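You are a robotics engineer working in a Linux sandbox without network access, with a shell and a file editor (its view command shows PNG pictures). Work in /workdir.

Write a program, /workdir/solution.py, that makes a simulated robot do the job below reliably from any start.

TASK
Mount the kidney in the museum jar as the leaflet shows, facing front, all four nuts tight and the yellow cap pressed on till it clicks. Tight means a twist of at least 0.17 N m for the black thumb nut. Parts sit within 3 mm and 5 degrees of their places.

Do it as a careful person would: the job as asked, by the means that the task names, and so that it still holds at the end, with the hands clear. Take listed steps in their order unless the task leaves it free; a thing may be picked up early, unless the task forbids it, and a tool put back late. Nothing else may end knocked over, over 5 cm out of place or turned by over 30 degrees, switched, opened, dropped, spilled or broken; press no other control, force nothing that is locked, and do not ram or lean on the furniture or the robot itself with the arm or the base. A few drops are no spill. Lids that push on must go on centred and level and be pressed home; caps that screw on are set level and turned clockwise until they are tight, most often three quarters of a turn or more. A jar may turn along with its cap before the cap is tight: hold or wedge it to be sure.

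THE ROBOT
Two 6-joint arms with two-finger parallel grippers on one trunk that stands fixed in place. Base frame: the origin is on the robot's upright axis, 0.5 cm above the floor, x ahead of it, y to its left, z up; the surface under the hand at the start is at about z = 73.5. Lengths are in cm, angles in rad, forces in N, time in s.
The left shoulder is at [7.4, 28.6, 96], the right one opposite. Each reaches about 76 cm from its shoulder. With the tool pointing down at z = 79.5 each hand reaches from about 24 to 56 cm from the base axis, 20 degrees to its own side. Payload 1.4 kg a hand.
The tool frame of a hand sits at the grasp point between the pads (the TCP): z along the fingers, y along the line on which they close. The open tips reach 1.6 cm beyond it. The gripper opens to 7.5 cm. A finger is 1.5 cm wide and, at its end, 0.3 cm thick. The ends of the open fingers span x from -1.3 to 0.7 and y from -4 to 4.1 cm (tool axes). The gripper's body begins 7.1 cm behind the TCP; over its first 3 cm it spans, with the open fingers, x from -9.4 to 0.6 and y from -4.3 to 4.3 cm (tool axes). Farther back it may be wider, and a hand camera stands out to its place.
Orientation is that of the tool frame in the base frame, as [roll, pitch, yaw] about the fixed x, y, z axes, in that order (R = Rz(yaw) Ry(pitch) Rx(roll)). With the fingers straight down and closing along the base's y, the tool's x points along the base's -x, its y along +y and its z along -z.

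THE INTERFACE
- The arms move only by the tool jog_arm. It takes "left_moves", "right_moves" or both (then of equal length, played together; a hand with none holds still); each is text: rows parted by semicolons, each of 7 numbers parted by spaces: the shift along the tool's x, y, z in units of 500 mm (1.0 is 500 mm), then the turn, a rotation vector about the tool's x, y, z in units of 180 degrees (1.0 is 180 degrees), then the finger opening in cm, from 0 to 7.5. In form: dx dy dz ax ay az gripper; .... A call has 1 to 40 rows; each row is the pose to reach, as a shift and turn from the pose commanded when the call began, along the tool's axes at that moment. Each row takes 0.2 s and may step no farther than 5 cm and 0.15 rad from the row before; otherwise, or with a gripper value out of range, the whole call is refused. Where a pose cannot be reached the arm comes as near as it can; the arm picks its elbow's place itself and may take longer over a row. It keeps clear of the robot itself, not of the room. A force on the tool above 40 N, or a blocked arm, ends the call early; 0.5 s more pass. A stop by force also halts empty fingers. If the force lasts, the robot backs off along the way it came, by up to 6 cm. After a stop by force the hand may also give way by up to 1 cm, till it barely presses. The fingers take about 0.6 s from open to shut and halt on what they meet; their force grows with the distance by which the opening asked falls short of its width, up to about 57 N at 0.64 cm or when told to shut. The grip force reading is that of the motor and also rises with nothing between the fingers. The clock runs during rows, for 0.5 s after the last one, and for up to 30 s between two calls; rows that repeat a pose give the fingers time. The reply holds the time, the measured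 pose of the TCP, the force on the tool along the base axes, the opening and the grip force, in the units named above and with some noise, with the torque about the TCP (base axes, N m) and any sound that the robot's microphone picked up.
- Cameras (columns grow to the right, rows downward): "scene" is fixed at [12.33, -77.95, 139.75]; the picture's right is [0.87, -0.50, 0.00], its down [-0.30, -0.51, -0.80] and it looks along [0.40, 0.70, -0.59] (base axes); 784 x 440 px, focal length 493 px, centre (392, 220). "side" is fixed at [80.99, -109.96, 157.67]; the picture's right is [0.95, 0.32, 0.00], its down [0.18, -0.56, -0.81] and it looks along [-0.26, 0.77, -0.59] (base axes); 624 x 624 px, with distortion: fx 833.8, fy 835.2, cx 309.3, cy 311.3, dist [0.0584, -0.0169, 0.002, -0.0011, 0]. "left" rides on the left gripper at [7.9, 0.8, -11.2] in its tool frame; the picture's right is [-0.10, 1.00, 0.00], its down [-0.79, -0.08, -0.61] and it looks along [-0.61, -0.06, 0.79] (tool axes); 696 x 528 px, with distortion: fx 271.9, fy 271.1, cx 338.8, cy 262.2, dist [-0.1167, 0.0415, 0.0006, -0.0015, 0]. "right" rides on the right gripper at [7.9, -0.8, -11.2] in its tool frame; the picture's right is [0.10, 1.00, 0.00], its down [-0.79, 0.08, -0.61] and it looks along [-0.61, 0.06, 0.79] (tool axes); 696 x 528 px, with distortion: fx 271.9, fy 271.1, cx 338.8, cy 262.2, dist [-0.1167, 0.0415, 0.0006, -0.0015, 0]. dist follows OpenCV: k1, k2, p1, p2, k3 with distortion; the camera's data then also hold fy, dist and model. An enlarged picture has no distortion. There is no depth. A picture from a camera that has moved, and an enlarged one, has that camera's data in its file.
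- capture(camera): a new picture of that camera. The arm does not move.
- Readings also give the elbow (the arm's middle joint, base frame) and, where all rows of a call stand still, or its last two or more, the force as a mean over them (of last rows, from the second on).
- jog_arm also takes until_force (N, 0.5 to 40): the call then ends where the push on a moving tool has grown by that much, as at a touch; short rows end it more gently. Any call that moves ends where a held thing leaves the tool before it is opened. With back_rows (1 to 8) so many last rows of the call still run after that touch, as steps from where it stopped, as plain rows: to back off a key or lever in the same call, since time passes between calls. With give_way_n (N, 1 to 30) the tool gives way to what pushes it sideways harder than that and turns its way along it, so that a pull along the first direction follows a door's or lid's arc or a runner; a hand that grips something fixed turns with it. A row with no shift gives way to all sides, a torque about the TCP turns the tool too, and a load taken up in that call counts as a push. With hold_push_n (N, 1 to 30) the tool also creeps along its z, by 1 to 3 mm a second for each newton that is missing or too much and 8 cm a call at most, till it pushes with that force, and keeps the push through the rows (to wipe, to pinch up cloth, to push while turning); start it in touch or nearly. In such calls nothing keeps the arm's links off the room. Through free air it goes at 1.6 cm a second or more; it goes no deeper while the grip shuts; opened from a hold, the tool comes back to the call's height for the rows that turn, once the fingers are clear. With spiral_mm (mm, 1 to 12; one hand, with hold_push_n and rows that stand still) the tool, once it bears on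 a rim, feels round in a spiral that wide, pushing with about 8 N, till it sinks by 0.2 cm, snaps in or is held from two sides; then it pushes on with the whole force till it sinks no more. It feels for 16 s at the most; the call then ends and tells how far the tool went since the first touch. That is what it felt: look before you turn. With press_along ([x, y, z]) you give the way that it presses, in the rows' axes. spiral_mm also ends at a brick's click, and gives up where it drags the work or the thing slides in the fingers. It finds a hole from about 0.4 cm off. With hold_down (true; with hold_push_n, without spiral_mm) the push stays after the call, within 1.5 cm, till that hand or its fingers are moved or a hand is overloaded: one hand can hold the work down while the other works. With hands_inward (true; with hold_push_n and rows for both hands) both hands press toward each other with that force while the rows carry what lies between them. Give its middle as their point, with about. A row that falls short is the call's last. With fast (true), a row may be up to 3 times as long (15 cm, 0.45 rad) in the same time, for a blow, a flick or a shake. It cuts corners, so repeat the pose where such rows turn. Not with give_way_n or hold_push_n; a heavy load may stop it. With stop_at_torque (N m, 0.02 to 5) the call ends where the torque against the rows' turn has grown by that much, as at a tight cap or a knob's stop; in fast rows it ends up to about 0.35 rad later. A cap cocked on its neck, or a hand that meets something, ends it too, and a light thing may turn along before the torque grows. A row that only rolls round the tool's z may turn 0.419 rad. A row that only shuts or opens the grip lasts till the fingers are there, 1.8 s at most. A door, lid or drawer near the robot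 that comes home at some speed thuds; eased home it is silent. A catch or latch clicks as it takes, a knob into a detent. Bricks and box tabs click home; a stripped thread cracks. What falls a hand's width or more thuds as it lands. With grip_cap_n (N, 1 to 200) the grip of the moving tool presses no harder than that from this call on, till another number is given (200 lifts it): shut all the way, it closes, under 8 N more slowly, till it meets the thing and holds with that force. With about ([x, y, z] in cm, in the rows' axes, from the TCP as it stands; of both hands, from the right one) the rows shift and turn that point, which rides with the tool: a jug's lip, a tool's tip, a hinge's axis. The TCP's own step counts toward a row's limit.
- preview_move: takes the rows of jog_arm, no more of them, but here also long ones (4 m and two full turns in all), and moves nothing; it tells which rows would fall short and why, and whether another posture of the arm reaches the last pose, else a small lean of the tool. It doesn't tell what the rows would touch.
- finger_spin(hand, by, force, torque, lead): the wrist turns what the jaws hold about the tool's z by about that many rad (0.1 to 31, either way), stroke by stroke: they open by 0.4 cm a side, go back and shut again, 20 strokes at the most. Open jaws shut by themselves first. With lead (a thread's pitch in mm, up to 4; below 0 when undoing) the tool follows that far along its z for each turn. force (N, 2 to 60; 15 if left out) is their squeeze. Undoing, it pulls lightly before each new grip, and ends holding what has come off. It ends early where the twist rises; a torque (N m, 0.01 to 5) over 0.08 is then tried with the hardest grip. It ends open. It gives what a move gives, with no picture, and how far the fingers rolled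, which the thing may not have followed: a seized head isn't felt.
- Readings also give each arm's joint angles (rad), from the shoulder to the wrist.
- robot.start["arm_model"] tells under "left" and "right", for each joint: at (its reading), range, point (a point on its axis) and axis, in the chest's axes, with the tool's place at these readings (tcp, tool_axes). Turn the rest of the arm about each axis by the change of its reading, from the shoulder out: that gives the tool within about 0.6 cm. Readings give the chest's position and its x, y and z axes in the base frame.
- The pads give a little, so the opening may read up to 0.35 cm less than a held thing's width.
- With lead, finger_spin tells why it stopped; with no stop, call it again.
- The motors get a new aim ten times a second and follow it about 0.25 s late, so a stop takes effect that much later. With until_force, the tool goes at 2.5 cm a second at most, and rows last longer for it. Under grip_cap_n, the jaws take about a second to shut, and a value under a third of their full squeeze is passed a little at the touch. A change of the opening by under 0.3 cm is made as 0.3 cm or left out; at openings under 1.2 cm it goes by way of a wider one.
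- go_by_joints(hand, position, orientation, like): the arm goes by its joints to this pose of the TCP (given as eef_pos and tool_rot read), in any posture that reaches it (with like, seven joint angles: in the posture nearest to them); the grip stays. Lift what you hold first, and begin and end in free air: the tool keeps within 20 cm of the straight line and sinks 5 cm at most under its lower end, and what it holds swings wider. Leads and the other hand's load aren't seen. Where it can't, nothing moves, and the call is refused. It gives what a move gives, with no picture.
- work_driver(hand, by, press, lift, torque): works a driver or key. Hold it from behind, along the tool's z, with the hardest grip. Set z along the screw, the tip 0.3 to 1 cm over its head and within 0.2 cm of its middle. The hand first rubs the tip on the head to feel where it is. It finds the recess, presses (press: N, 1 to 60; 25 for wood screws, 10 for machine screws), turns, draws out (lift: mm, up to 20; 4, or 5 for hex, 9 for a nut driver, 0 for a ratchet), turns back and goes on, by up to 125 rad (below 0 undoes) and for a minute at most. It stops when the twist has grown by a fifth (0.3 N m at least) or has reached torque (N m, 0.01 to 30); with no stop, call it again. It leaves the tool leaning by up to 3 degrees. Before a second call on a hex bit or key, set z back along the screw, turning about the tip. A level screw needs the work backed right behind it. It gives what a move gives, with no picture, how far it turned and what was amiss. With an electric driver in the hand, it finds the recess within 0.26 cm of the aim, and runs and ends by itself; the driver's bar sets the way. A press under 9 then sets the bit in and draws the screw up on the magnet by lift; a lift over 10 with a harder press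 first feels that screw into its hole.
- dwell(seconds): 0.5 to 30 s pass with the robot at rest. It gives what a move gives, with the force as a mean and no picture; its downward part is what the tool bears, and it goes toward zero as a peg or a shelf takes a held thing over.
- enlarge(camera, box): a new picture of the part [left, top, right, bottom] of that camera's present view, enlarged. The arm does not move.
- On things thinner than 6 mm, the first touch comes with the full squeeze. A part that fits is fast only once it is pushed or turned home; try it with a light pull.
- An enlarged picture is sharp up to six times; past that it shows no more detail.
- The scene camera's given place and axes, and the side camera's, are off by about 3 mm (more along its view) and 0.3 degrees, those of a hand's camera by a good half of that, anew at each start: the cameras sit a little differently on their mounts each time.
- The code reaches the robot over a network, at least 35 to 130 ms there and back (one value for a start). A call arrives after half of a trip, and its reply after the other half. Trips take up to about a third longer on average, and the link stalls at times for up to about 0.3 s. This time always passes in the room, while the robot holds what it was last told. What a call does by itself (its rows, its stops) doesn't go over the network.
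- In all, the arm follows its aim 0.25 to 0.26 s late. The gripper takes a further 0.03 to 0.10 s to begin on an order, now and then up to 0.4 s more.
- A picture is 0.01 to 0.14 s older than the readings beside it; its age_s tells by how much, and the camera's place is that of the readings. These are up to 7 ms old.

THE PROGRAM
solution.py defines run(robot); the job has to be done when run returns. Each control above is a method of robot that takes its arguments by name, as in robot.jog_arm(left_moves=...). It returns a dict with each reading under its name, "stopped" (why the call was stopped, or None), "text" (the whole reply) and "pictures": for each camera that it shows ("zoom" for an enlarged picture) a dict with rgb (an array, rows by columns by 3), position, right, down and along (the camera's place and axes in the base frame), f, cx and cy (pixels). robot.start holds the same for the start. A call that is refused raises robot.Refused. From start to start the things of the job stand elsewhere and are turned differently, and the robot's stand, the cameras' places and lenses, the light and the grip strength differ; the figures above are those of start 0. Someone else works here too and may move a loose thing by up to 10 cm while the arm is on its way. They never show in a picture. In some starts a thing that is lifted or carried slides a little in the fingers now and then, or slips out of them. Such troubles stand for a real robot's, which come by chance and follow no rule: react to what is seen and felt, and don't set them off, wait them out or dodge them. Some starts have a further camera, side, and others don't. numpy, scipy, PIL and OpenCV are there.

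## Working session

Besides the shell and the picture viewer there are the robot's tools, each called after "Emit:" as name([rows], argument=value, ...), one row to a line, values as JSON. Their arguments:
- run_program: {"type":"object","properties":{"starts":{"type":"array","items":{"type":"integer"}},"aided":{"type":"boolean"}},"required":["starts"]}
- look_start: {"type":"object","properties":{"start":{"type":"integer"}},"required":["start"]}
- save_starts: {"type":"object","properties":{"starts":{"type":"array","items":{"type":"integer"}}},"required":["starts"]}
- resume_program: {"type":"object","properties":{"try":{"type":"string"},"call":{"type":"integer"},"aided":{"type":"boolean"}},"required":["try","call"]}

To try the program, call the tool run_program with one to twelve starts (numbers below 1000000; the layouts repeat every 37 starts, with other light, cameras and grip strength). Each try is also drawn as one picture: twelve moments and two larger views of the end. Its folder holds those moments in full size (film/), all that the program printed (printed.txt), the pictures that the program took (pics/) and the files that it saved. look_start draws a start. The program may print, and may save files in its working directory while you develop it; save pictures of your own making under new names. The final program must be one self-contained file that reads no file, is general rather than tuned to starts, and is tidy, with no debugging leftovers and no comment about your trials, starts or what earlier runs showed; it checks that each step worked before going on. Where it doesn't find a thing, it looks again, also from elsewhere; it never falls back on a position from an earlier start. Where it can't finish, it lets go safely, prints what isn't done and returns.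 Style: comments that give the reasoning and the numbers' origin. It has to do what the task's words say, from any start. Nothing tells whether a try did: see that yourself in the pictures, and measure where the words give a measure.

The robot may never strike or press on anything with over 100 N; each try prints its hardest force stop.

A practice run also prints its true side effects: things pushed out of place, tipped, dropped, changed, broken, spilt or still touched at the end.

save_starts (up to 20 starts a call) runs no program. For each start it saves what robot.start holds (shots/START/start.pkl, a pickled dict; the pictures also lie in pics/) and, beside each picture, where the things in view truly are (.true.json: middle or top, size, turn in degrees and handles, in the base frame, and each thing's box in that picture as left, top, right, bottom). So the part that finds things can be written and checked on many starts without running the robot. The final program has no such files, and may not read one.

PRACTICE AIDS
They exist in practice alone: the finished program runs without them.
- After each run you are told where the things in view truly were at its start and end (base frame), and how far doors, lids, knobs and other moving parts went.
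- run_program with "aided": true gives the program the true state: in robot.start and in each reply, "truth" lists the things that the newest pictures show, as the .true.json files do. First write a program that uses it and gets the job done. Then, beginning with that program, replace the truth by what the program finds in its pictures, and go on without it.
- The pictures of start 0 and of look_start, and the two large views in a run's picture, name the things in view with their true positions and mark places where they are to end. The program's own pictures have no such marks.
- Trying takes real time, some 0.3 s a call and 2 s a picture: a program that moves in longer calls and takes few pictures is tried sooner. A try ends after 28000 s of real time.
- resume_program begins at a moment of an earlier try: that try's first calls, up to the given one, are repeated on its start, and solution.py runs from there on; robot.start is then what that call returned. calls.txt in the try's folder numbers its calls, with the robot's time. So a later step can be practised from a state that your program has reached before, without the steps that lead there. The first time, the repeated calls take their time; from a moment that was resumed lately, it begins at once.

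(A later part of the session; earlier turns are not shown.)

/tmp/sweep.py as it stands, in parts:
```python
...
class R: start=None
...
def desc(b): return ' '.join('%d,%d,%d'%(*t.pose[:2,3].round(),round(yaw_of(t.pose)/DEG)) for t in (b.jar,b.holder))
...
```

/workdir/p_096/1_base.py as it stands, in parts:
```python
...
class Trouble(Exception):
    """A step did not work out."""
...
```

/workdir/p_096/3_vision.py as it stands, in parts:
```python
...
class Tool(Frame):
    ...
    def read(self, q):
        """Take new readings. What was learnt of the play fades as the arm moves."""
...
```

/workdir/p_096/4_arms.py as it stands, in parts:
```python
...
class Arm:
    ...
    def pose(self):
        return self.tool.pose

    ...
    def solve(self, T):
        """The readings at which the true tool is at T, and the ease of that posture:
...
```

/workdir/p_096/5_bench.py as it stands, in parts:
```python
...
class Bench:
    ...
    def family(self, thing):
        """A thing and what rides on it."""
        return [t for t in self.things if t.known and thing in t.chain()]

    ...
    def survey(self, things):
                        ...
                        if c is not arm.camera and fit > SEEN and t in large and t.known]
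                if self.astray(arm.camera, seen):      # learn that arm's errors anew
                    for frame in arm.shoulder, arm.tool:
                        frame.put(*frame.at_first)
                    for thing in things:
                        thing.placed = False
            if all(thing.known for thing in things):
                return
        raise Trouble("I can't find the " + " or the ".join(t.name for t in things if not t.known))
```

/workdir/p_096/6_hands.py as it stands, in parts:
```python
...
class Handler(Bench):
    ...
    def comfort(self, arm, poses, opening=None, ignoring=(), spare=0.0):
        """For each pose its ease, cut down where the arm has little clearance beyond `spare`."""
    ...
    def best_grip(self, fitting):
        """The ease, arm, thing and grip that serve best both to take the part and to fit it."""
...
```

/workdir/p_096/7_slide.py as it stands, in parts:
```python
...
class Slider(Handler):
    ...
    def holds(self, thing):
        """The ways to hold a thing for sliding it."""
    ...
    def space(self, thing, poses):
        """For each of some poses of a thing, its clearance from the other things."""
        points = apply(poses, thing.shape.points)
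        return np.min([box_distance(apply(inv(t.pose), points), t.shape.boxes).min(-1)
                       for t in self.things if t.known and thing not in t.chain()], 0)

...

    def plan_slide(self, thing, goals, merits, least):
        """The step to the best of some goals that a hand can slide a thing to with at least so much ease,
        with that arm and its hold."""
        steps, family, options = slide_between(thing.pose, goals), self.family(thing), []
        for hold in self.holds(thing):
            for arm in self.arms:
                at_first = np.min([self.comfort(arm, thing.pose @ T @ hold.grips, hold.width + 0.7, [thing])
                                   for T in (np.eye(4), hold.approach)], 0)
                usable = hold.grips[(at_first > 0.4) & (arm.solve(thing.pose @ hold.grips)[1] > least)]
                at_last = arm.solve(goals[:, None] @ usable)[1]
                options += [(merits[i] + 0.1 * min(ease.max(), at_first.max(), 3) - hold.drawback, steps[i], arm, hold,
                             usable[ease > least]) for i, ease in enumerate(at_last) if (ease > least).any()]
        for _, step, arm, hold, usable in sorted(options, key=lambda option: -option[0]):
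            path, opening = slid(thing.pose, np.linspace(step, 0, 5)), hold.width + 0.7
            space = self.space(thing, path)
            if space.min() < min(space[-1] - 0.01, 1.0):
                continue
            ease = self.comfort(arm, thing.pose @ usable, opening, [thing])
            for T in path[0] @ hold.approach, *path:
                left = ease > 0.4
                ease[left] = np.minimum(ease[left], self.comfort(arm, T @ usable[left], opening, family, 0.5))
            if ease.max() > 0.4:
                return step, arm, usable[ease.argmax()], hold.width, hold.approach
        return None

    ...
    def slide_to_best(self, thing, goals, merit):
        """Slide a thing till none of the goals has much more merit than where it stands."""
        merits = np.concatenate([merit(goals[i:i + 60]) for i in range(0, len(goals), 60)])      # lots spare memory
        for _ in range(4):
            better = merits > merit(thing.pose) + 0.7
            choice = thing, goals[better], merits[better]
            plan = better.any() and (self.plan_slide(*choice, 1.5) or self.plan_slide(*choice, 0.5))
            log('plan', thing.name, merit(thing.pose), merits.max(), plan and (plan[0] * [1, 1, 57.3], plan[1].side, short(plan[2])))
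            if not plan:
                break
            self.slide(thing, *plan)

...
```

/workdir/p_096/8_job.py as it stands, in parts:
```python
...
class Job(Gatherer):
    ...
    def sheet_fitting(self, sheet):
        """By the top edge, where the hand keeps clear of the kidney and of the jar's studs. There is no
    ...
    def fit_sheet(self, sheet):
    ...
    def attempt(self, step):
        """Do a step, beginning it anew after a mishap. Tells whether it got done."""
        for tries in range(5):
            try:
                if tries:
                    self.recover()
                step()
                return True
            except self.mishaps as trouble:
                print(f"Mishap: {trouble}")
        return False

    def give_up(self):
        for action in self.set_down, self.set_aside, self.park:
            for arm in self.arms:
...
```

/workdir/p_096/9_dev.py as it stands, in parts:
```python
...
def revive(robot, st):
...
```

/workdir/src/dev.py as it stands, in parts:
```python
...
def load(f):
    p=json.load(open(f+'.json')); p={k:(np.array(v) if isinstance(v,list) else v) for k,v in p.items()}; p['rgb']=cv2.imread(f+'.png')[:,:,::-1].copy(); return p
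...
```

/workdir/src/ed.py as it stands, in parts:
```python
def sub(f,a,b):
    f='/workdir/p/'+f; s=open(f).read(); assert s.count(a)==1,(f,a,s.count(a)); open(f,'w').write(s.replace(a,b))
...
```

Emit:
run_program(starts=[198,201,202,203,204,205,206,207,208,209])

```text
start 198: the program ran to its end; ended at 324 s after 248 calls; force stops 0; side effects: none; picture: runs/097_start198/film.png
truly, at the start (base frame, cm): blue backing plate middle [71.8, 9.6, 81.1], turned -108.0 degrees; kidney mount middle [65.0, 11.8, 81.1], turned -108.0 degrees; red fibre gasket middle [56.5, 29.1, 76.3], turned -100.0 degrees; clear jar lid middle [30.7, -29.9, 76.2], turned -111.0 degrees; black thumb nut middle [37.2, -7.7, 75.4], turned -42.0 degrees; black thumb nut middle [21.3, -1.3, 75.4], turned 175.0 degrees; black thumb nut middle [37.3, -13.9, 75.4], turned -36.0 degrees; black thumb nut middle [31.4, -13.9, 75.4], turned 70.0 degrees; yellow filler cap middle [20.8, -21.7, 75.5], turned -75.0 degrees; museum jar middle [46.2, 0.6, 83.1], turned -128.0 degrees; gasket rest middle [56.5, 29.1, 75.4], turned -100.0 degrees; leaflet middle [55.5, -40.8, 88.0], turned -111.0 degrees
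truly, at the end (base frame, cm): blue backing plate middle [65.1, 10.7, 81.1], turned -142.0 degrees; kidney mount middle [60.7, 16.3, 81.1], turned -142.0 degrees; red fibre gasket middle [56.5, 29.1, 76.3], turned -100.0 degrees; clear jar lid middle [30.7, -29.9, 76.2], turned -111.0 degrees; black thumb nut middle [37.2, -7.7, 75.4], turned -42.0 degrees; black thumb nut middle [21.3, -1.3, 75.4], turned 175.0 degrees; black thumb nut middle [37.3, -13.9, 75.4], turned -36.0 degrees; black thumb nut middle [31.4, -13.9, 75.4], turned 70.0 degrees; yellow filler cap middle [20.8, -21.7, 75.5], turned -75.0 degrees; canine tooth middle [19.1, -53.6, 78.6], turned -128.0 degrees; molar tooth middle [13.9, -49.5, 78.0], turned -128.0 degrees; leaflet middle [55.5, -40.8, 88.0], turned -111.0 degrees; molar tooth middle [15.5, -58.1, 78.0], turned -128.0 degrees; incisor tooth middle [10.3, -54.0, 78.3], turned -128.0 degrees; tooth holder middle [11.1, -58.4, 76.5], turned -128.0 degrees; incisor tooth middle [11.9, -62.7, 78.3], turned -128.0 degrees
Mishap: neither hand can bring the blue plate to the jar
Mishap: neither hand can bring the blue plate to the jar
Mishap: neither hand can bring the blue plate to the jar
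Mishap: neither hand can bring the blue plate to the jar
Mishap: neither hand can bring the blue plate to the jar
Not done: the blue plate in the rear groove; the kidney mount in the front groove; putting the holder back; the gasket on the jar; the lid on the gasket; nut 1 on and tight; nut 2 on and tight; nut 3 on and tight; nut 4 on and tight; the cap pressed on; clearing the hands

start 201: the program ran to its end; ended at 4043 s after 1678 calls; force stops 0; side effects: none; picture: runs/097_start201/film.png
truly, at the start (base frame, cm): blue backing plate middle [66.5, 16.5, 79.6], turned -75.0 degrees; kidney mount middle [59.6, 14.7, 79.5], turned -75.0 degrees; red fibre gasket middle [43.6, 11.8, 74.8], turned -93.0 degrees; clear jar lid middle [56.6, -33.6, 74.6], turned 91.0 degrees; black thumb nut middle [46.7, -29.2, 73.9], turned 151.0 degrees; black thumb nut middle [31.8, -31.9, 73.9], turned 40.0 degrees; black thumb nut middle [39.4, -19.1, 73.9], turned 87.0 degrees; black thumb nut middle [38.5, -30.3, 73.9], turned -24.0 degrees; yellow filler cap middle [31.6, -26.7, 74.0], turned -97.0 degrees; museum jar middle [50.7, -8.5, 81.5], turned -93.0 degrees; gasket rest middle [43.6, 11.8, 73.9], turned -93.0 degrees
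truly, at the end (base frame, cm): blue backing plate middle [52.6, -8.6, 81.0], turned -93.0 degrees; kidney mount middle [50.1, -8.4, 81.0], turned -93.0 degrees; red fibre gasket middle [50.7, -8.4, 87.4], turned -93.0 degrees; clear jar lid middle [50.8, -8.4, 89.0], turned 87.0 degrees; black thumb nut middle [54.2, -15.5, 89.5], turned 104.0 degrees; black thumb nut middle [46.5, -15.1, 89.5], turned -6.0 degrees; black thumb nut middle [47.1, -1.5, 89.5], turned 111.0 degrees; black thumb nut middle [54.9, -1.9, 89.5], turned 93.0 degrees; yellow filler cap middle [-21.4, 1.1, 5.4], turned -123.0 degrees
drop gasket 26/46
Mishap: test
drop lid 5/51
Mishap: test
Mishap: I don't see the nut where it should be
Mishap: I don't see the nut where it should be
drop nut lift 3.2
Mishap: test
drop nut lift 3.2
Mishap: test
drop cap 15/36
Mishap: test
Mishap: I can't find the cap
Mishap: I can't find the cap
Mishap: I can't find the cap
Mishap: I can't find the cap
Not done: the cap pressed on; clearing the hands

start 202: the program ran to its end; ended at 1280 s after 810 calls; force stops 0; side effects: none; picture: runs/097_start202/film.png
truly, at the start (base frame, cm): blue backing plate middle [66.9, 23.0, 80.0], turned -105.0 degrees; kidney mount middle [60.1, 24.8, 80.0], turned -105.0 degrees; red fibre gasket middle [37.3, 25.7, 75.2], turned -87.0 degrees; clear jar lid middle [67.8, -24.0, 75.0], turned -80.0 degrees; black thumb nut middle [33.9, -16.2, 74.3], turned -3.0 degrees; black thumb nut middle [38.8, -23.1, 74.3], turned -123.0 degrees; black thumb nut middle [34.1, -3.6, 74.3], turned 28.0 degrees; black thumb nut middle [33.3, -10.6, 74.3], turned -27.0 degrees; yellow filler cap middle [41.4, -30.4, 74.4], turned 134.0 degrees;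 gasket rest middle [37.3, 25.7, 74.3], turned -87.0 degrees; museum jar middle [51.2, 2.0, 81.9], turned -85.0 degrees; molar tooth middle [61.8, -56.6, 76.9], turned -85.0 degrees
truly, at the end (base frame, cm): blue backing plate middle [53.1, 2.3, 81.4], turned -85.0 degrees; kidney mount middle [50.6, 1.9, 81.4], turned -85.0 degrees; red fibre gasket middle [51.1, 2.1, 87.8], turned -85.0 degrees; clear jar lid middle [51.3, 2.1, 89.4], turned -85.0 degrees; black thumb nut middle [54.5, 9.1, 90.0], turned 93.0 degrees; black thumb nut middle [47.8, -5.1, 90.0], turned -87.0 degrees; black thumb nut middle [46.8, 8.5, 90.0], turned -47.0 degrees; black thumb nut middle [55.6, -4.4, 90.0], turned 42.0 degrees; yellow filler cap middle [51.3, 2.1, 90.3], turned -109.0 degrees; gasket rest middle [37.3, 25.7, 74.3], turned -87.0 degrees
drop gasket 22/52
Mishap: test
drop nut 2/33
Mishap: test
drop cap lift 3.3
Mishap: test
The kidney is mounted and the jar is closed.

start 203: the program ran to its end; ended at 1214 s after 878 calls; force stops 0; side effects: none; picture: runs/097_start203/film.png
truly, at the start (base frame, cm): blue backing plate middle [67.7, 11.7, 80.0], turned -75.0 degrees; kidney mount middle [60.9, 9.8, 80.0], turned -75.0 degrees; red fibre gasket middle [42.1, 13.2, 75.2], turned -107.0 degrees; clear jar lid middle [37.7, -6.7, 75.0], turned -104.0 degrees; black thumb nut middle [45.4, -31.3, 74.3], turned 156.0 degrees; black thumb nut middle [29.2, -28.4, 74.3], turned -9.0 degrees; black thumb nut middle [47.0, -20.6, 74.3], turned -39.0 degrees; black thumb nut middle [52.5, -26.2, 74.3], turned 15.0 degrees; yellow filler cap middle [37.6, -24.5, 74.4], turned -173.0 degrees; molar tooth middle [44.3, -66.5, 76.9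], turned -103.0 degrees; incisor tooth middle [43.0, -72.2, 77.2], turned -103.0 degrees; canine tooth middle [50.8, -68.0, 77.4], turned -103.0 degrees; gasket rest middle [42.1, 13.2, 74.3], turned -107.0 degrees; premolar tooth middle [41.7, -77.8, 77.0], turned -103.0 degrees; molar tooth middle [49.4, -73.7, 76.9], turned -103.0 degrees; tooth holder middle [45.6, -75.7, 75.4], turned -103.0 degrees
truly, at the end (base frame, cm): blue backing plate middle [53.3, -7.4, 81.4], turned -92.0 degrees; kidney mount middle [50.8, -7.3, 81.4], turned -92.0 degrees; red fibre gasket middle [51.4, -7.4, 87.8], turned -92.0 degrees; clear jar lid middle [51.5, -7.3, 89.4], turned -92.0 degrees; black thumb nut middle [47.3, -14.1, 90.0], turned -134.0 degrees; black thumb nut middle [55.1, -14.3, 90.0], turned -64.0 degrees; black thumb nut middle [47.7, -0.5, 90.0], turned -105.0 degrees; black thumb nut middle [55.5, -0.7, 90.0], turned 52.0 degrees; yellow filler cap middle [51.5, -7.3, 90.3], turned 41.0 degrees; molar tooth middle [44.3, -66.5, 76.9], turned -103.0 degrees; incisor tooth middle [43.0, -72.2, 77.2], turned -103.0 degrees; canine tooth middle [50.8, -68.0, 77.4], turned -103.0 degrees; gasket rest middle [42.1, 13.2, 74.3], turned -107.0 degrees
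drop blue plate lift 2.5
Mishap: test
drop gasket lift 2.5
Mishap: test
Mishap: the right arm stopped in row 6 (right hand): the held thing left the tool; the commanded pose is now the measured one
drop nut 2/31
Mishap: test
drop cap 23/34
Mishap: test
The kidney is mounted and the jar is closed.

start 204: the program ran to its end; ended at 1150 s after 857 calls; force stops 0; side effects: none; picture: runs/097_start204/film.png
truly, at the start (base frame, cm): blue backing plate middle [46.6, 29.8, 79.6], turned -76.0 degrees; kidney mount middle [39.7, 28.1, 79.6], turned -76.0 degrees; red fibre gasket middle [26.7, 20.4, 74.8], turned -42.0 degrees; clear jar lid middle [73.9, -14.5, 74.6], turned 100.0 degrees; black thumb nut middle [45.6, -9.5, 73.9], turned 21.0 degrees; black thumb nut middle [60.2, -4.9, 73.9], turned 9.0 degrees; black thumb nut middle [53.1, -10.7, 73.9], turned 63.0 degrees; black thumb nut middle [50.4, -17.2, 73.9], turned 52.0 degrees; yellow filler cap middle [57.8, -15.8, 74.0], turned 69.0 degrees; gasket rest middle [26.7, 20.4, 73.9], turned -42.0 degrees; museum jar middle [50.0, 8.2, 81.6], turned -51.0 degrees; plate holder middle [43.1, 28.9, 74.9], turned -76.0 degrees
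truly, at the end (base frame, cm): blue backing plate middle [51.5, 9.4, 81.0], turned -51.0 degrees; kidney mount middle [49.6, 7.8, 81.0], turned -51.0 degrees; red fibre gasket middle [41.6, 10.2, 82.4], turned 6.0 degrees; clear jar lid middle [73.9, -14.5, 74.6], turned 100.0 degrees; black thumb nut middle [45.6, -9.5, 73.9], turned 21.0 degrees; black thumb nut middle [60.2, -4.9, 73.9], turned 9.0 degrees; black thumb nut middle [53.1, -10.7, 73.9], turned 63.0 degrees; black thumb nut middle [50.4, -17.2, 73.9], turned 52.0 degrees; yellow filler cap middle [57.8, -15.8, 74.0], turned 69.0 degrees; plate holder middle [43.1, 28.9, 74.9], turned -76.0 degrees; gasket rest middle [26.7, 20.4, 73.9], turned -42.0 degrees
Mishap: the left arm stopped in row 5 (left hand): the held thing left the tool; the commanded pose is now the measured one
drop kidney mount lift 3.3
Mishap: test
drop gasket 36/47
Mishap: test
Mishap: I can't find the gasket
Mishap: I can't find the gasket
Mishap: I can't find the gasket
Mishap: I can't find the gasket
Not done: the gasket on the jar; the lid on the gasket; nut 1 on and tight; nut 2 on and tight; nut 3 on and tight; nut 4 on and tight; the cap pressed on; clearing the hands

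start 205: the program ran to its end; ended at 1206 s after 832 calls; force stops 0; side effects: none; picture: runs/097_start205/film.png
truly, at the start (base frame, cm): blue backing plate middle [65.9, 17.9, 81.0], turned -102.0 degrees; kidney mount middle [59.0, 19.4, 81.0], turned -102.0 degrees; red fibre gasket middle [35.0, 27.8, 76.2], turned -75.0 degrees; clear jar lid middle [54.3, -23.5, 76.0], turned -21.0 degrees; black thumb nut middle [28.2, -12.5, 75.3], turned 9.0 degrees; black thumb nut middle [28.1, -21.9, 75.3], turned 62.0 degrees; black thumb nut middle [38.1, -1.3, 75.3], turned 11.0 degrees; black thumb nut middle [36.4, -12.9, 75.3], turned 5.0 degrees; yellow filler cap middle [45.6, -36.4, 75.4], turned 15.0 degrees; museum jar middle [48.0, 0.3, 82.9], turned -93.0 degrees; gasket rest middle [35.0, 27.8, 75.3], turned -75.0 degrees
truly, at the end (base frame, cm): blue backing plate middle [49.9, 0.2, 82.4], turned -93.0 degrees; kidney mount middle [47.4, 0.4, 82.4], turned -93.0 degrees; red fibre gasket middle [48.0, 0.3, 88.8], turned -93.0 degrees; clear jar lid middle [48.0, 0.2, 90.4], turned 88.0 degrees; black thumb nut middle [52.2, 6.9, 91.0], turned 93.0 degrees; black thumb nut middle [43.8, -6.3, 91.0], turned 27.0 degrees; black thumb nut middle [44.5, 7.3, 91.0], turned 26.0 degrees; black thumb nut middle [51.6, -6.7, 91.0], turned 26.0 degrees; yellow filler cap middle [48.0, 0.2, 91.3], turned 173.0 degrees; gasket rest middle [34.8, 27.8, 75.3], turned -76.0 degrees; molar tooth middle [50.6, -59.3, 77.9], turned -93.0 degrees; incisor tooth middle [50.3, -65.1, 78.2], turned -93.0 degrees; canine tooth middle [57.2, -59.6, 78.4], turned -93.0 degrees; premolar tooth middle [50.0, -70.8, 78.0], turned -93.0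 degrees; molar tooth middle [56.9, -65.4, 77.9], turned -93.0 degrees
drop kidney mount lift 2.6
Mishap: test
drop gasket 14/50
Mishap: test
drop nut lift 3.4
Mishap: test
drop cap lift 3.1
Mishap: test
The kidney is mounted and the jar is closed.

start 206: the program ran to its end; ended at 1841 s after 1118 calls; force stops 0; side effects: none; picture: runs/097_start206/film.png
truly, at the start (base frame, cm): blue backing plate middle [60.5, 16.8, 81.3], turned -110.0 degrees; kidney mount middle [53.9, 19.2, 81.3], turned -110.0 degrees; red fibre gasket middle [39.5, 17.6, 76.5], turned -67.0 degrees; clear jar lid middle [59.6, -32.0, 76.3], turned 46.0 degrees; black thumb nut middle [52.2, -18.5, 75.6], turned -1.0 degrees; black thumb nut middle [37.7, -28.7, 75.6], turned 17.0 degrees; black thumb nut middle [42.0, -13.8, 75.6], turned 31.0 degrees; black thumb nut middle [35.4, -19.9, 75.6], turned 14.0 degrees; yellow filler cap middle [46.0, -37.9, 75.7], turned -43.0 degrees; gasket rest middle [39.5, 17.6, 75.6], turned -67.0 degrees; museum jar middle [54.1, -3.3, 83.2], turned -86.0 degrees; plate holder middle [57.1, 18.0, 76.6], turned -110.0 degrees
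truly, at the end (base frame, cm): blue backing plate middle [56.1, -3.0, 82.7], turned -85.0 degrees; kidney mount middle [53.5, -3.3, 82.7], turned -85.0 degrees; red fibre gasket middle [54.2, -3.2, 89.1], turned -85.0 degrees; clear jar lid middle [54.1, -3.2, 90.7], turned 95.0 degrees; black thumb nut middle [49.7, 3.2, 91.3], turned -87.0 degrees; black thumb nut middle [50.7, -10.4, 91.3], turned 43.0 degrees; black thumb nut middle [58.5, -9.7, 91.3], turned 39.0 degrees; black thumb nut middle [57.4, 3.8, 91.3], turned -114.0 degrees; yellow filler cap middle [54.1, -3.2, 91.6], turned 48.0 degrees; gasket rest middle [39.5, 17.6, 75.6], turned -67.0 degrees
drop blue plate lift 2.6
Mishap: test
drop gasket 21/47
Mishap: test
drop lid lift 2.5
Mishap: test
drop nut lift 3.1
Mishap: test
drop cap 24/49
Mishap: test
The kidney is mounted and the jar is closed.

start 207: the program ran to its end; ended at 1068 s after 808 calls; force stops 0; side effects: none; picture: runs/097_start207/film.png
truly, at the start (base frame, cm): blue backing plate middle [67.1, 21.2, 79.8], turned -76.0 degrees; kidney mount middle [60.2, 19.6, 79.8], turned -76.0 degrees; red fibre gasket middle [41.3, 18.9, 75.0], turned -88.0 degrees; clear jar lid middle [61.8, -30.6, 74.8], turned -17.0 degrees; black thumb nut middle [41.1, -12.1, 74.1], turned 68.0 degrees; black thumb nut middle [37.7, -21.2, 74.1], turned 13.0 degrees; black thumb nut middle [49.5, -19.5, 74.1], turned -10.0 degrees; black thumb nut middle [43.3, -20.6, 74.1], turned 11.0 degrees; yellow filler cap middle [42.6, -28.5, 74.2], turned -29.0 degrees; gasket rest middle [41.3, 18.9, 74.1], turned -88.0 degrees; museum jar middle [55.9, -4.0, 81.8], turned -92.0 degrees; plate holder middle [63.6,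 20.4, 75.1], turned -76.0 degrees; molar tooth middle [59.3, -63.5, 76.7], turned -92.0 degrees
truly, at the end (base frame, cm): blue backing plate middle [57.9, -4.0, 81.2], turned -92.0 degrees; kidney mount middle [55.3, -4.1, 81.2], turned -92.0 degrees; red fibre gasket middle [55.8, -4.1, 87.6], turned -92.0 degrees; clear jar lid middle [56.0, -4.0, 89.2], turned 88.0 degrees; black thumb nut middle [51.7, -10.7, 89.8], turned 162.0 degrees; black thumb nut middle [52.3, 2.9, 89.8], turned 36.0 degrees; black thumb nut middle [59.5, -11.0, 89.8], turned -62.0 degrees; black thumb nut middle [60.0, 2.6, 89.8], turned -1.0 degrees; yellow filler cap middle [56.0, -4.0, 90.2], turned -25.0 degrees; gasket rest middle [41.3, 18.9, 74.1], turned -88.0 degrees
drop kidney mount lift 2.8
Mishap: test
drop gasket lift 2.2
Mishap: test
drop lid 10/49
Mishap: test
drop nut 21/31
Mishap: test
drop nut 1/29
Mishap: test
The kidney is mounted and the jar is closed.

start 208: the program ran to its end; ended at 3935 s after 1642 calls; force stops 0; side effects: none; picture: runs/097_start208/film.png
truly, at the start (base frame, cm): blue backing plate middle [70.4, 12.3, 79.7], turned -79.0 degrees; kidney mount middle [63.4, 10.9, 79.7], turned -79.0 degrees; red fibre gasket middle [41.8, 16.8, 74.9], turned -87.0 degrees; clear jar lid middle [70.5, -9.5, 74.7], turned 175.0 degrees; black thumb nut middle [33.1, -24.6, 74.0], turned -29.0 degrees; black thumb nut middle [39.9, -36.8, 74.0], turned -15.0 degrees; black thumb nut middle [39.4, -18.7, 74.0], turned 3.0 degrees; black thumb nut middle [54.0, -25.0, 74.0], turned -49.0 degrees; yellow filler cap middle [34.5, -45.8, 74.1], turned -17.0 degrees; museum jar middle [53.3, -11.0, 81.7], turned -96.0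 degrees; gasket rest middle [41.8, 16.8, 74.0], turned -87.0 degrees
truly, at the end (base frame, cm): blue backing plate middle [55.3, -11.2, 81.1], turned -96.0 degrees; kidney mount middle [52.7, -11.0, 81.1], turned -96.0 degrees; red fibre gasket middle [53.2, -10.9, 87.5], turned -96.0 degrees; clear jar lid middle [53.3, -10.9, 89.1], turned 84.0 degrees; black thumb nut middle [56.4, -18.2, 89.7], turned 69.0 degrees; black thumb nut middle [48.6, -17.3, 89.7], turned 116.0 degrees; black thumb nut middle [57.9, -4.6, 89.7], turned 26.0 degrees; black thumb nut middle [50.1, -3.8, 89.7], turned 175.0 degrees; yellow filler cap middle [47.0, -13.7, 75.7], turned -31.0 degrees; gasket rest middle [41.8, 16.8, 74.0], turned -87.0 degrees
drop gasket 27/45
Mishap: test
drop lid 2/14
Mishap: test
drop nut lift 2.9
Mishap: test
drop nut lift 2.2
Mishap: test
drop nut 25/53
Mishap: test
drop cap 40/50
Mishap: test
Mishap: I can't find the cap
Mishap: I can't find the cap
Mishap: I can't find the cap
Mishap: I can't find the cap
Not done: the cap pressed on; clearing the hands

start 209: the program ran to its end; ended at 1184 s after 897 calls; force stops 0; side effects: none; picture: runs/097_start209/film.png
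truly, at the start (base frame, cm): blue backing plate middle [70.4, 12.4, 81.1], turned -106.0 degrees; kidney mount middle [63.6, 14.3, 81.1], turned -106.0 degrees; red fibre gasket middle [47.0, 20.7, 76.3], turned -101.0 degrees; clear jar lid middle [65.1, -31.9, 76.2], turned 27.0 degrees; black thumb nut middle [39.7, -17.4, 75.4], turned 1.0 degrees; black thumb nut middle [45.1, -26.7, 75.4], turned 2.0 degrees; black thumb nut middle [45.0, -10.2, 75.4], turned -38.0 degrees; black thumb nut middle [38.4, -22.5, 75.4], turned -4.0 degrees; yellow filler cap middle [44.0, -20.4, 75.5], turned 91.0 degrees; museum jar middle [57.7, -6.9, 83.1], turned -92.0 degrees; gasket rest middle [47.0, 20.7, 75.4], turned -101.0 degrees
truly, at the end (base frame, cm): blue backing plate middle [58.8, -6.7, 82.5], turned -80.0 degrees; kidney mount middle [56.4, -7.2, 82.5], turned -80.0 degrees; red fibre gasket middle [57.0, -7.0, 88.9], turned 100.0 degrees; clear jar lid middle [57.0, -7.1, 90.6], turned 100.0 degrees; black thumb nut middle [52.0, -1.0, 91.1], turned 53.0 degrees; black thumb nut middle [54.3, -14.4, 91.1], turned -30.0 degrees; black thumb nut middle [59.6, 0.3, 91.1], turned -69.0 degrees; black thumb nut middle [62.0, -13.1, 91.1], turned -76.0 degrees; yellow filler cap middle [57.0, -7.1, 91.5], turned 88.0 degrees; gasket rest middle [47.0, 20.7, 75.4], turned -101.0 degrees
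drop gasket 36/55
Mishap: test
drop lid 4/48
Mishap: test
drop nut 2/34
Mishap: test
drop cap 7/31
Mishap: test
The kidney is mounted and the jar is closed.
```

```bash
cd /workdir && ./fin && grep -E "plan |grip |TROUBLE|slide" runs/097_start198/log.txt | sed 's/  */ /g' | sed -E 's/([0-9]\.[0-9][0-9])[0-9]+/\1/g' | cut -c1-130 | head -50; grep -n -B1 -A3 "^class Slipped" p/1_base.py
```

```text
[40 128s] plan jar -5.60 2.22 (array([ 0., 0., -20.]), 'left', '(-6.70 -0.75 14.41 | 180.0 46.0 -90.0)')
[61 154s] slide 0.6 0.3 of 2.4 (0.49 -0.43 0.13 | -0.9 -1.3 -2.7) 3.59 [0.01 0.06 0.44]
[62 156s] slide 1.2 0.8 of 2.4 (0.45 -0.76 0.14 | -1.7 -1.8 -6.7) 3.61 [-0.17 0.27 0.4 ]
[63 157s] slide 1.8 1.3 of 2.4 (0.42 -0.92 0.17 | -1.8 -2.2 -11.0) 3.64 [-0.2 0.38 0.44]
[64 158s] slide 2.4 1.9 of 2.4 (0.46 -1.01 0.17 | -1.7 -2.6 -15.8) 3.67 [-0.06 0.29 0.34]
[65 159s] slide 2.9 2.4 of 2.4 (0.24 -1.12 0.16 | -2.1 -2.7 -19.8) 3.67 [-0.1 0.42 0.5 ]
[70 169s] slide 3.5 2.2 of 2.4 (-0.03 -1.09 0.19 | -2.1 -2.5 -24.3) 3.71 [-0.15 0.33 0.61]
[71 170s] slide 3.8 2.4 of 2.4 (0.01 -0.94 0.18 | -1.7 -2.5 -26.5) 3.71 [-0.06 0.25 0.54]
[78 181s] plan jar 2.20 2.22 False
[78 202s] plan holder -16.47 1.86 (array([ -5.69, 1.96, -24.15]), 'left', '(-5.49 -4.11 3.22 | -180.0 49.0 -115.0)')
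[99 228s] slide 0.6 0.4 of 6.7 (-0.12 -0.36 -0.07 | 0.0 0.2 -1.5) 3.06 [ 0.05 -0.09 0.1 ]
[100 229s] slide 1.2 0.9 of 6.7 (-0.17 -0.81 -0.07 | 0.3 0.1 -3.4) 3.06 [ 0.05 -0.04 0.11]
[101 230s] slide 1.8 1.5 of 6.7 (-0.16 -1.38 -0.04 | 0.1 0.2 -5.6) 3.06 [-0.15 -0.09 0.12]
[102 231s] slide 2.4 2.1 of 6.7 (0.06 -1.82 -0.03 | 0.3 0.1 -7.8) 3.06 [-0.08 -0.13 0.02]
[103 233s] slide 3.0 2.7 of 6.7 (0.09 -2.40 -0.14 | 0.1 0.1 -10.1) 3.06 [-0.05 -0.21 0.11]
[104 234s] slide 3.6 3.3 of 6.7 (-0.06 -2.97 -0.06 | 0.4 0.1 -12.3) 3.06 [-0.09 -0.15 0.1 ]
[105 235s] slide 4.2 3.9 of 6.7 (-0.05 -3.43 -0.12 | 0.3 0.2 -14.5) 3.06 [-0.16 -0.18 0.12]
[106 237s] slide 4.8 4.5 of 6.7 (-0.06 -4.02 -0.11 | 0.2 0.2 -16.6) 3.06 [-0.09 -0.21 0.22]
[107 238s] slide 5.4 5.1 of 6.7 (-0.07 -4.50 -0.06 | 0.4 0.2 -18.7) 3.06 [-0.04 -0.16 0.07]
[108 239s] slide 6.0 5.7 of 6.7 (-0.16 -5.09 -0.08 | 0.2 0.3 -21.1) 3.06 [-0.01 -0.01 0.11]
[109 240s] slide 6.6 6.4 of 6.7 (-0.14 -5.72 -0.09 | 0.3 0.2 -23.4) 3.06 [-0.08 -0.18 0.13]
[110 242s] slide 6.9 6.6 of 6.7 (-0.15 -5.88 -0.09 | 0.5 0.3 -24.4) 3.06 [-0.09 -0.07 0.14]
[121 271s] plan holder -0.76 1.86 (array([ 1.96, 2.28, -3.75]), 'left', '(-5.49 -4.11 3.22 | -180.0 49.0 -115.0)')
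[144 293s] slide 0.6 0.5 of 3.0 (-0.54 0.00 -0.04 | -0.2 -0.1 -0.8) 3.06 [-0.04 0.13 0.03]
[145 294s] slide 1.2 0.9 of 3.0 (-0.83 -0.02 -0.01 | -0.2 -0.1 -2.1) 3.06 [ 0.06 0.03 -0.01]
[146 295s] slide 1.8 1.1 of 3.0 (-1.07 0.08 0.10 | 0.1 -0.3 -3.3) 3.06 [ 0.12 -0.25 0.02]
[147 296s] slide 2.4 1.5 of 3.0 (-1.40 0.27 0.34 | 0.4 -0.4 -4.5) 3.06 [ 0.14 -0.1 0.08]
[148 297s] slide 3.0 1.8 of 3.0 (-1.74 0.55 0.43 | 0.7 -0.5 -5.4) 3.06 [ 0.09 -0.3 -0.02]
[159 313s] plan holder -0.14 1.86 None
[159 327s] plan holder -0.14 2.01 None
[159 327s] grip left -18.26 (-4.84 0.00 11.59 | 180.0 30.0 180.0)
[159 327s] TROUBLE neither hand can bring the blue plate to the jar
[181 373s] plan holder -0.14 1.85 None
[181 398s] plan holder -0.14 2.02 None
[181 398s] grip left -18.26 (-4.84 0.00 11.59 | 180.0 30.0 180.0)
[181 398s] TROUBLE neither hand can bring the blue plate to the jar
[200 436s] plan holder -0.14 1.85 None
[200 451s] plan holder -0.14 2.01 None
[200 451s] grip left -18.26 (-4.84 0.00 11.59 | 180.0 30.0 180.0)
[200 451s] TROUBLE neither hand can bring the blue plate to the jar
[219 498s] plan holder -0.14 1.85 None
[219 509s] plan holder -0.14 2.01 None
[219 509s] grip left -18.27 (-4.84 0.00 11.59 | 180.0 30.0 180.0)
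[219 509s] TROUBLE neither hand can bring the blue plate to the jar
[238 556s] plan holder -0.16 1.85 None
[238 578s] plan holder -0.16 2.02 None
[238 578s] grip left -18.27 (-4.84 0.00 11.59 | 180.0 30.0 180.0)
[238 578s] TROUBLE neither hand can bring the blue plate to the jar
31-
32:class Slipped(Trouble):
33-    """The fingers lost their hold on something."""
34-
35-
```

```bash
cd /workdir && grep -E "^\[(159|181) .* o0" runs/097_start198/log.txt | cut -c1-140; cat > /tmp/k6.py <<'E'
import sys; sys.argv=['x','1']; __name__='x'
exec(open('/tmp/sweep.py').read())
def log(*a): print(*a)
OUT=[]
n=[l for l in open('/workdir/runs/097_start198/log.txt') if l.startswith('[181') and ' o0' in l][0].split()[2][1:]
b=revive(R(),pickle.load(open('/workdir/runs/097_start198/s%s.pkl'%n,'rb'))[0]); th=b.holder
print(desc(b), b.space(th,th.pose[None]))
for h in b.holds(th):
  for arm in b.arms:
    print(arm.side,h.width,np.round([arm.solve(th.pose@h.grips)[1].max()]+[b.comfort(arm,th.pose@T@h.grips,h.width+.7,[th]).max() for T in (np.eye(4),h.approach)]+[b.comfort(arm,th.pose@h.grips,h.width+.7,b.family(th),0.5).max()],2))
E
python /tmp/k6.py
```

```text
[159 312s] o027 2.0s l:0.68/-/0.64 r:0.70/0.71/0.69 s:0.86/0.90/0.77 holder (63.33 13.63 0.00 | 0.0 0.0 -142.5) d0.03; blue p (-0.01 3.59 0.
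[181 358s] o031 0.6s l:0.83 r:0.97 s:0.83 lid (31.14 -29.69 -0.00 | 0.0 0.0 -111.6) d0.03
47,1,-147 63,14,-142 [1.17]
left 2.76 [ 7.98 -1.81  2.99  5.3 ]
right 2.76 [-23.66 -23.66 -24.04 -23.66]
left 2.76 [10.68 -0.81  4.33  8.3 ]
right 2.76 [-13.77 -13.77 -14.21 -13.77]
left 4.2 [-6.41 -6.41 -6.8  -6.41]
right 4.2 [-27.44 -27.44 -29.15 -27.44]
left 4.2 [12.81  0.71 -0.53  4.92]
right 4.2 [ 1.49  0.71 -0.43 -0.57]
left 3.25 [ 0.71 -1.02  0.05 -1.02]
right 3.25 [-26.07 -26.07 -27.22 -26.07]
left 3.25 [13.    0.18  6.35  5.27]
right 3.25 [-6.68 -6.68 -6.75 -6.68]
```

```bash
cd /workdir && python - <<'E'
import sys; sys.path.insert(0,'src')
from ed import *
sub('7_slide.py','''    def plan_slide(self, thing, goals, merits, least):
        """The step to the best of some goals that a hand can slide a thing to with at least so much ease,
        with that arm and its hold."""''','''    def plan_slide(self, thing, goals, merits, least, graze):
        """The step to the best of some goals that a hand can slide a thing to with at least so much ease,
        with that arm and its hold. The open fingers may graze a sheet by so much: it has play in its slot."""''')
sub('7_slide.py',"hold.width + 0.7, [thing])\n","hold.width + 0.7, [thing], -graze)\n")
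sub('7_slide.py',"ease = self.comfort(arm, thing.pose @ usable, opening, [thing])","ease = self.comfort(arm, thing.pose @ usable, opening, [thing], -graze)")
sub('7_slide.py','''            choice = thing, goals[better], merits[better]
            plan = better.any() and (self.plan_slide(*choice, 1.5) or self.plan_slide(*choice, 0.5))
''','''            plans = (self.plan_slide(thing, goals[better], merits[better], least, graze)
                     for least, graze in ((1.5, 0), (0.5, 0), (0.5, 0.15)) if better.any())
            plan = next(filter(None, plans), None)
''')
sub('1_base.py','''class Slipped(Trouble):''','''class Missing(Trouble):
    """A thing was looked for from all sides, in vain."""


class Slipped(Trouble):''')
sub('5_bench.py','''raise Trouble("I can't find the " + " or the "''','''raise Missing("I can't find the " + " or the "''')
sub('8_job.py','''        """Do a step, beginning it anew after a mishap. Tells whether it got done."""
        for tries in range(5):''','''        """Do a step, beginning it anew after a mishap, unless two full searches for a part have failed.
        Tells whether it got done."""
        searches = 0
        for tries in range(6):''')
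sub('8_job.py','''                print(f"Mishap: {trouble}")
        return False''','''                print(f"Mishap: {trouble}")
                searches += isinstance(trouble, Missing)
                if searches == 2:
                    break
        return False''')
E
cat >> /tmp/k6.py <<'E'
b.fit=lambda F:None
b.fit_sheet(b.plate); print(OUT, b.best_grip(b.sheet_fitting(b.plate))[0])
E
python /tmp/k6.py | tail -8 | cut -c1-170; grep -l "can't find the" runs/0[5-9]*/printed.txt | while read f; do echo $f $(grep -c "can't find the" $f) $(grep -m1 -o "can't find the.*" $f) $(grep -c "is mounted" $f); done
```

```text
right 4.2 [ 1.49  0.71 -0.43 -0.57]
left 3.25 [ 0.71 -1.02  0.05 -1.02]
right 3.25 [-26.07 -26.07 -27.22 -26.07]
left 3.25 [13.    0.18  6.35  5.27]
right 3.25 [-6.68 -6.68 -6.75 -6.68]
plan holder -0.1503553705201086 1.8575497953500562 (array([ 3.62, -0.83, -9.7 ]), 'left', '(5.46 -4.05 3.30 | 180.0 43.0 -65.0)')
plan holder 1.8494511965664646 1.8575497953500562 None
['h(4,-1,-9)'] 2.1852727058894996
runs/050_start5/printed.txt 1 can't find the nut 0
runs/058_start100/printed.txt 5 can't find the nut 0
runs/060_start108/printed.txt 4 can't find the gasket 0
runs/060_start109/printed.txt 4 can't find the gasket 0
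runs/061_start1/printed.txt 4 can't find the lid 0
runs/061_start11/printed.txt 4 can't find the lid 0
runs/061_start17/printed.txt 4 can't find the holder or the jar or the lid or the cap or the nut or the nut or the nut or the nut 0
runs/061_start2/printed.txt 4 can't find the lid 0
runs/061_start5/printed.txt 4 can't find the nut 0
runs/065_start144/printed.txt 4 can't find the lid 0
runs/067_start144/printed.txt 1 can't find the lid 0
runs/070_start145/printed.txt 4 can't find the gasket 0
runs/073_start17/printed.txt 3 can't find the kidney mount 0
runs/078_start2/printed.txt 5 can't find the blue plate 0
runs/082_start153/printed.txt 4 can't find the lid 0
runs/086_start155/printed.txt 4 can't find the lid 0
runs/095_start192/printed.txt 3 can't find the gasket 0
runs/097_start201/printed.txt 4 can't find the cap 0
runs/097_start204/printed.txt 4 can't find the gasket 0
runs/097_start208/printed.txt 4 can't find the cap 0
```

```bash
cd /workdir && ./fin && ./fin /tmp/fin.py && python /tmp/unused.py; awk 'length>120' solution.py; python -c "exec(open('solution.py').read())"; python -m pyflakes solution.py 2>&1 | head; grep -nE "open\(|pickle|log\(|DEV|import " solution.py; sed -n 1,24p solution.py; wc -l solution.py; cp solution.py solution_098.py; cp -r p p_098
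```

```text
unused ['run']
python3.13: No module named pyflakes
13:import re
14:from contextlib import suppress
15:from dataclasses import dataclass, replace
16:from functools import lru_cache
18:import cv2
19:import numpy as np
20:from scipy.linalg import block_diag, svd
21:from scipy.spatial import ConvexHull
22:from scipy.spatial.distance import cdist
23:from scipy.spatial.transform import Rotation
862:    light = cv2.GaussianBlur(np.log(picture[..., 0]), (0, 0), 0.8)      # greenish glass shows best in red
"""Mount the kidney in the museum jar, in the order of the leaflet: blue plate, kidney mount,
gasket, lid, four thumb nuts, cap.

The arms are soft, and their readings are off by far more than the millimetre that grooves and
studs allow, so all is done by sight. One Gaussian belief holds the poses of the things, the
mountings of the cameras and the errors of the joints. Each picture refines it: the things' known
outlines are laid on its edges. Reach and wrists leave few grips that will do, so grips, viewpoints
and paths are chosen on that belief with the arms' own kinematics.

Each step is checked by sight or by feel. After a mishap the hands draw back, everything is
found anew, and the step starts over. Lengths are in cm, angles in rad and forces in N.
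"""
import re
from contextlib import suppress
from dataclasses import dataclass, replace
from functools import lru_cache

import cv2
import numpy as np
from scipy.linalg import block_diag, svd
from scipy.spatial import ConvexHull
from scipy.spatial.distance import cdist
from scipy.spatial.transform import Rotation

2613 solution.py
```

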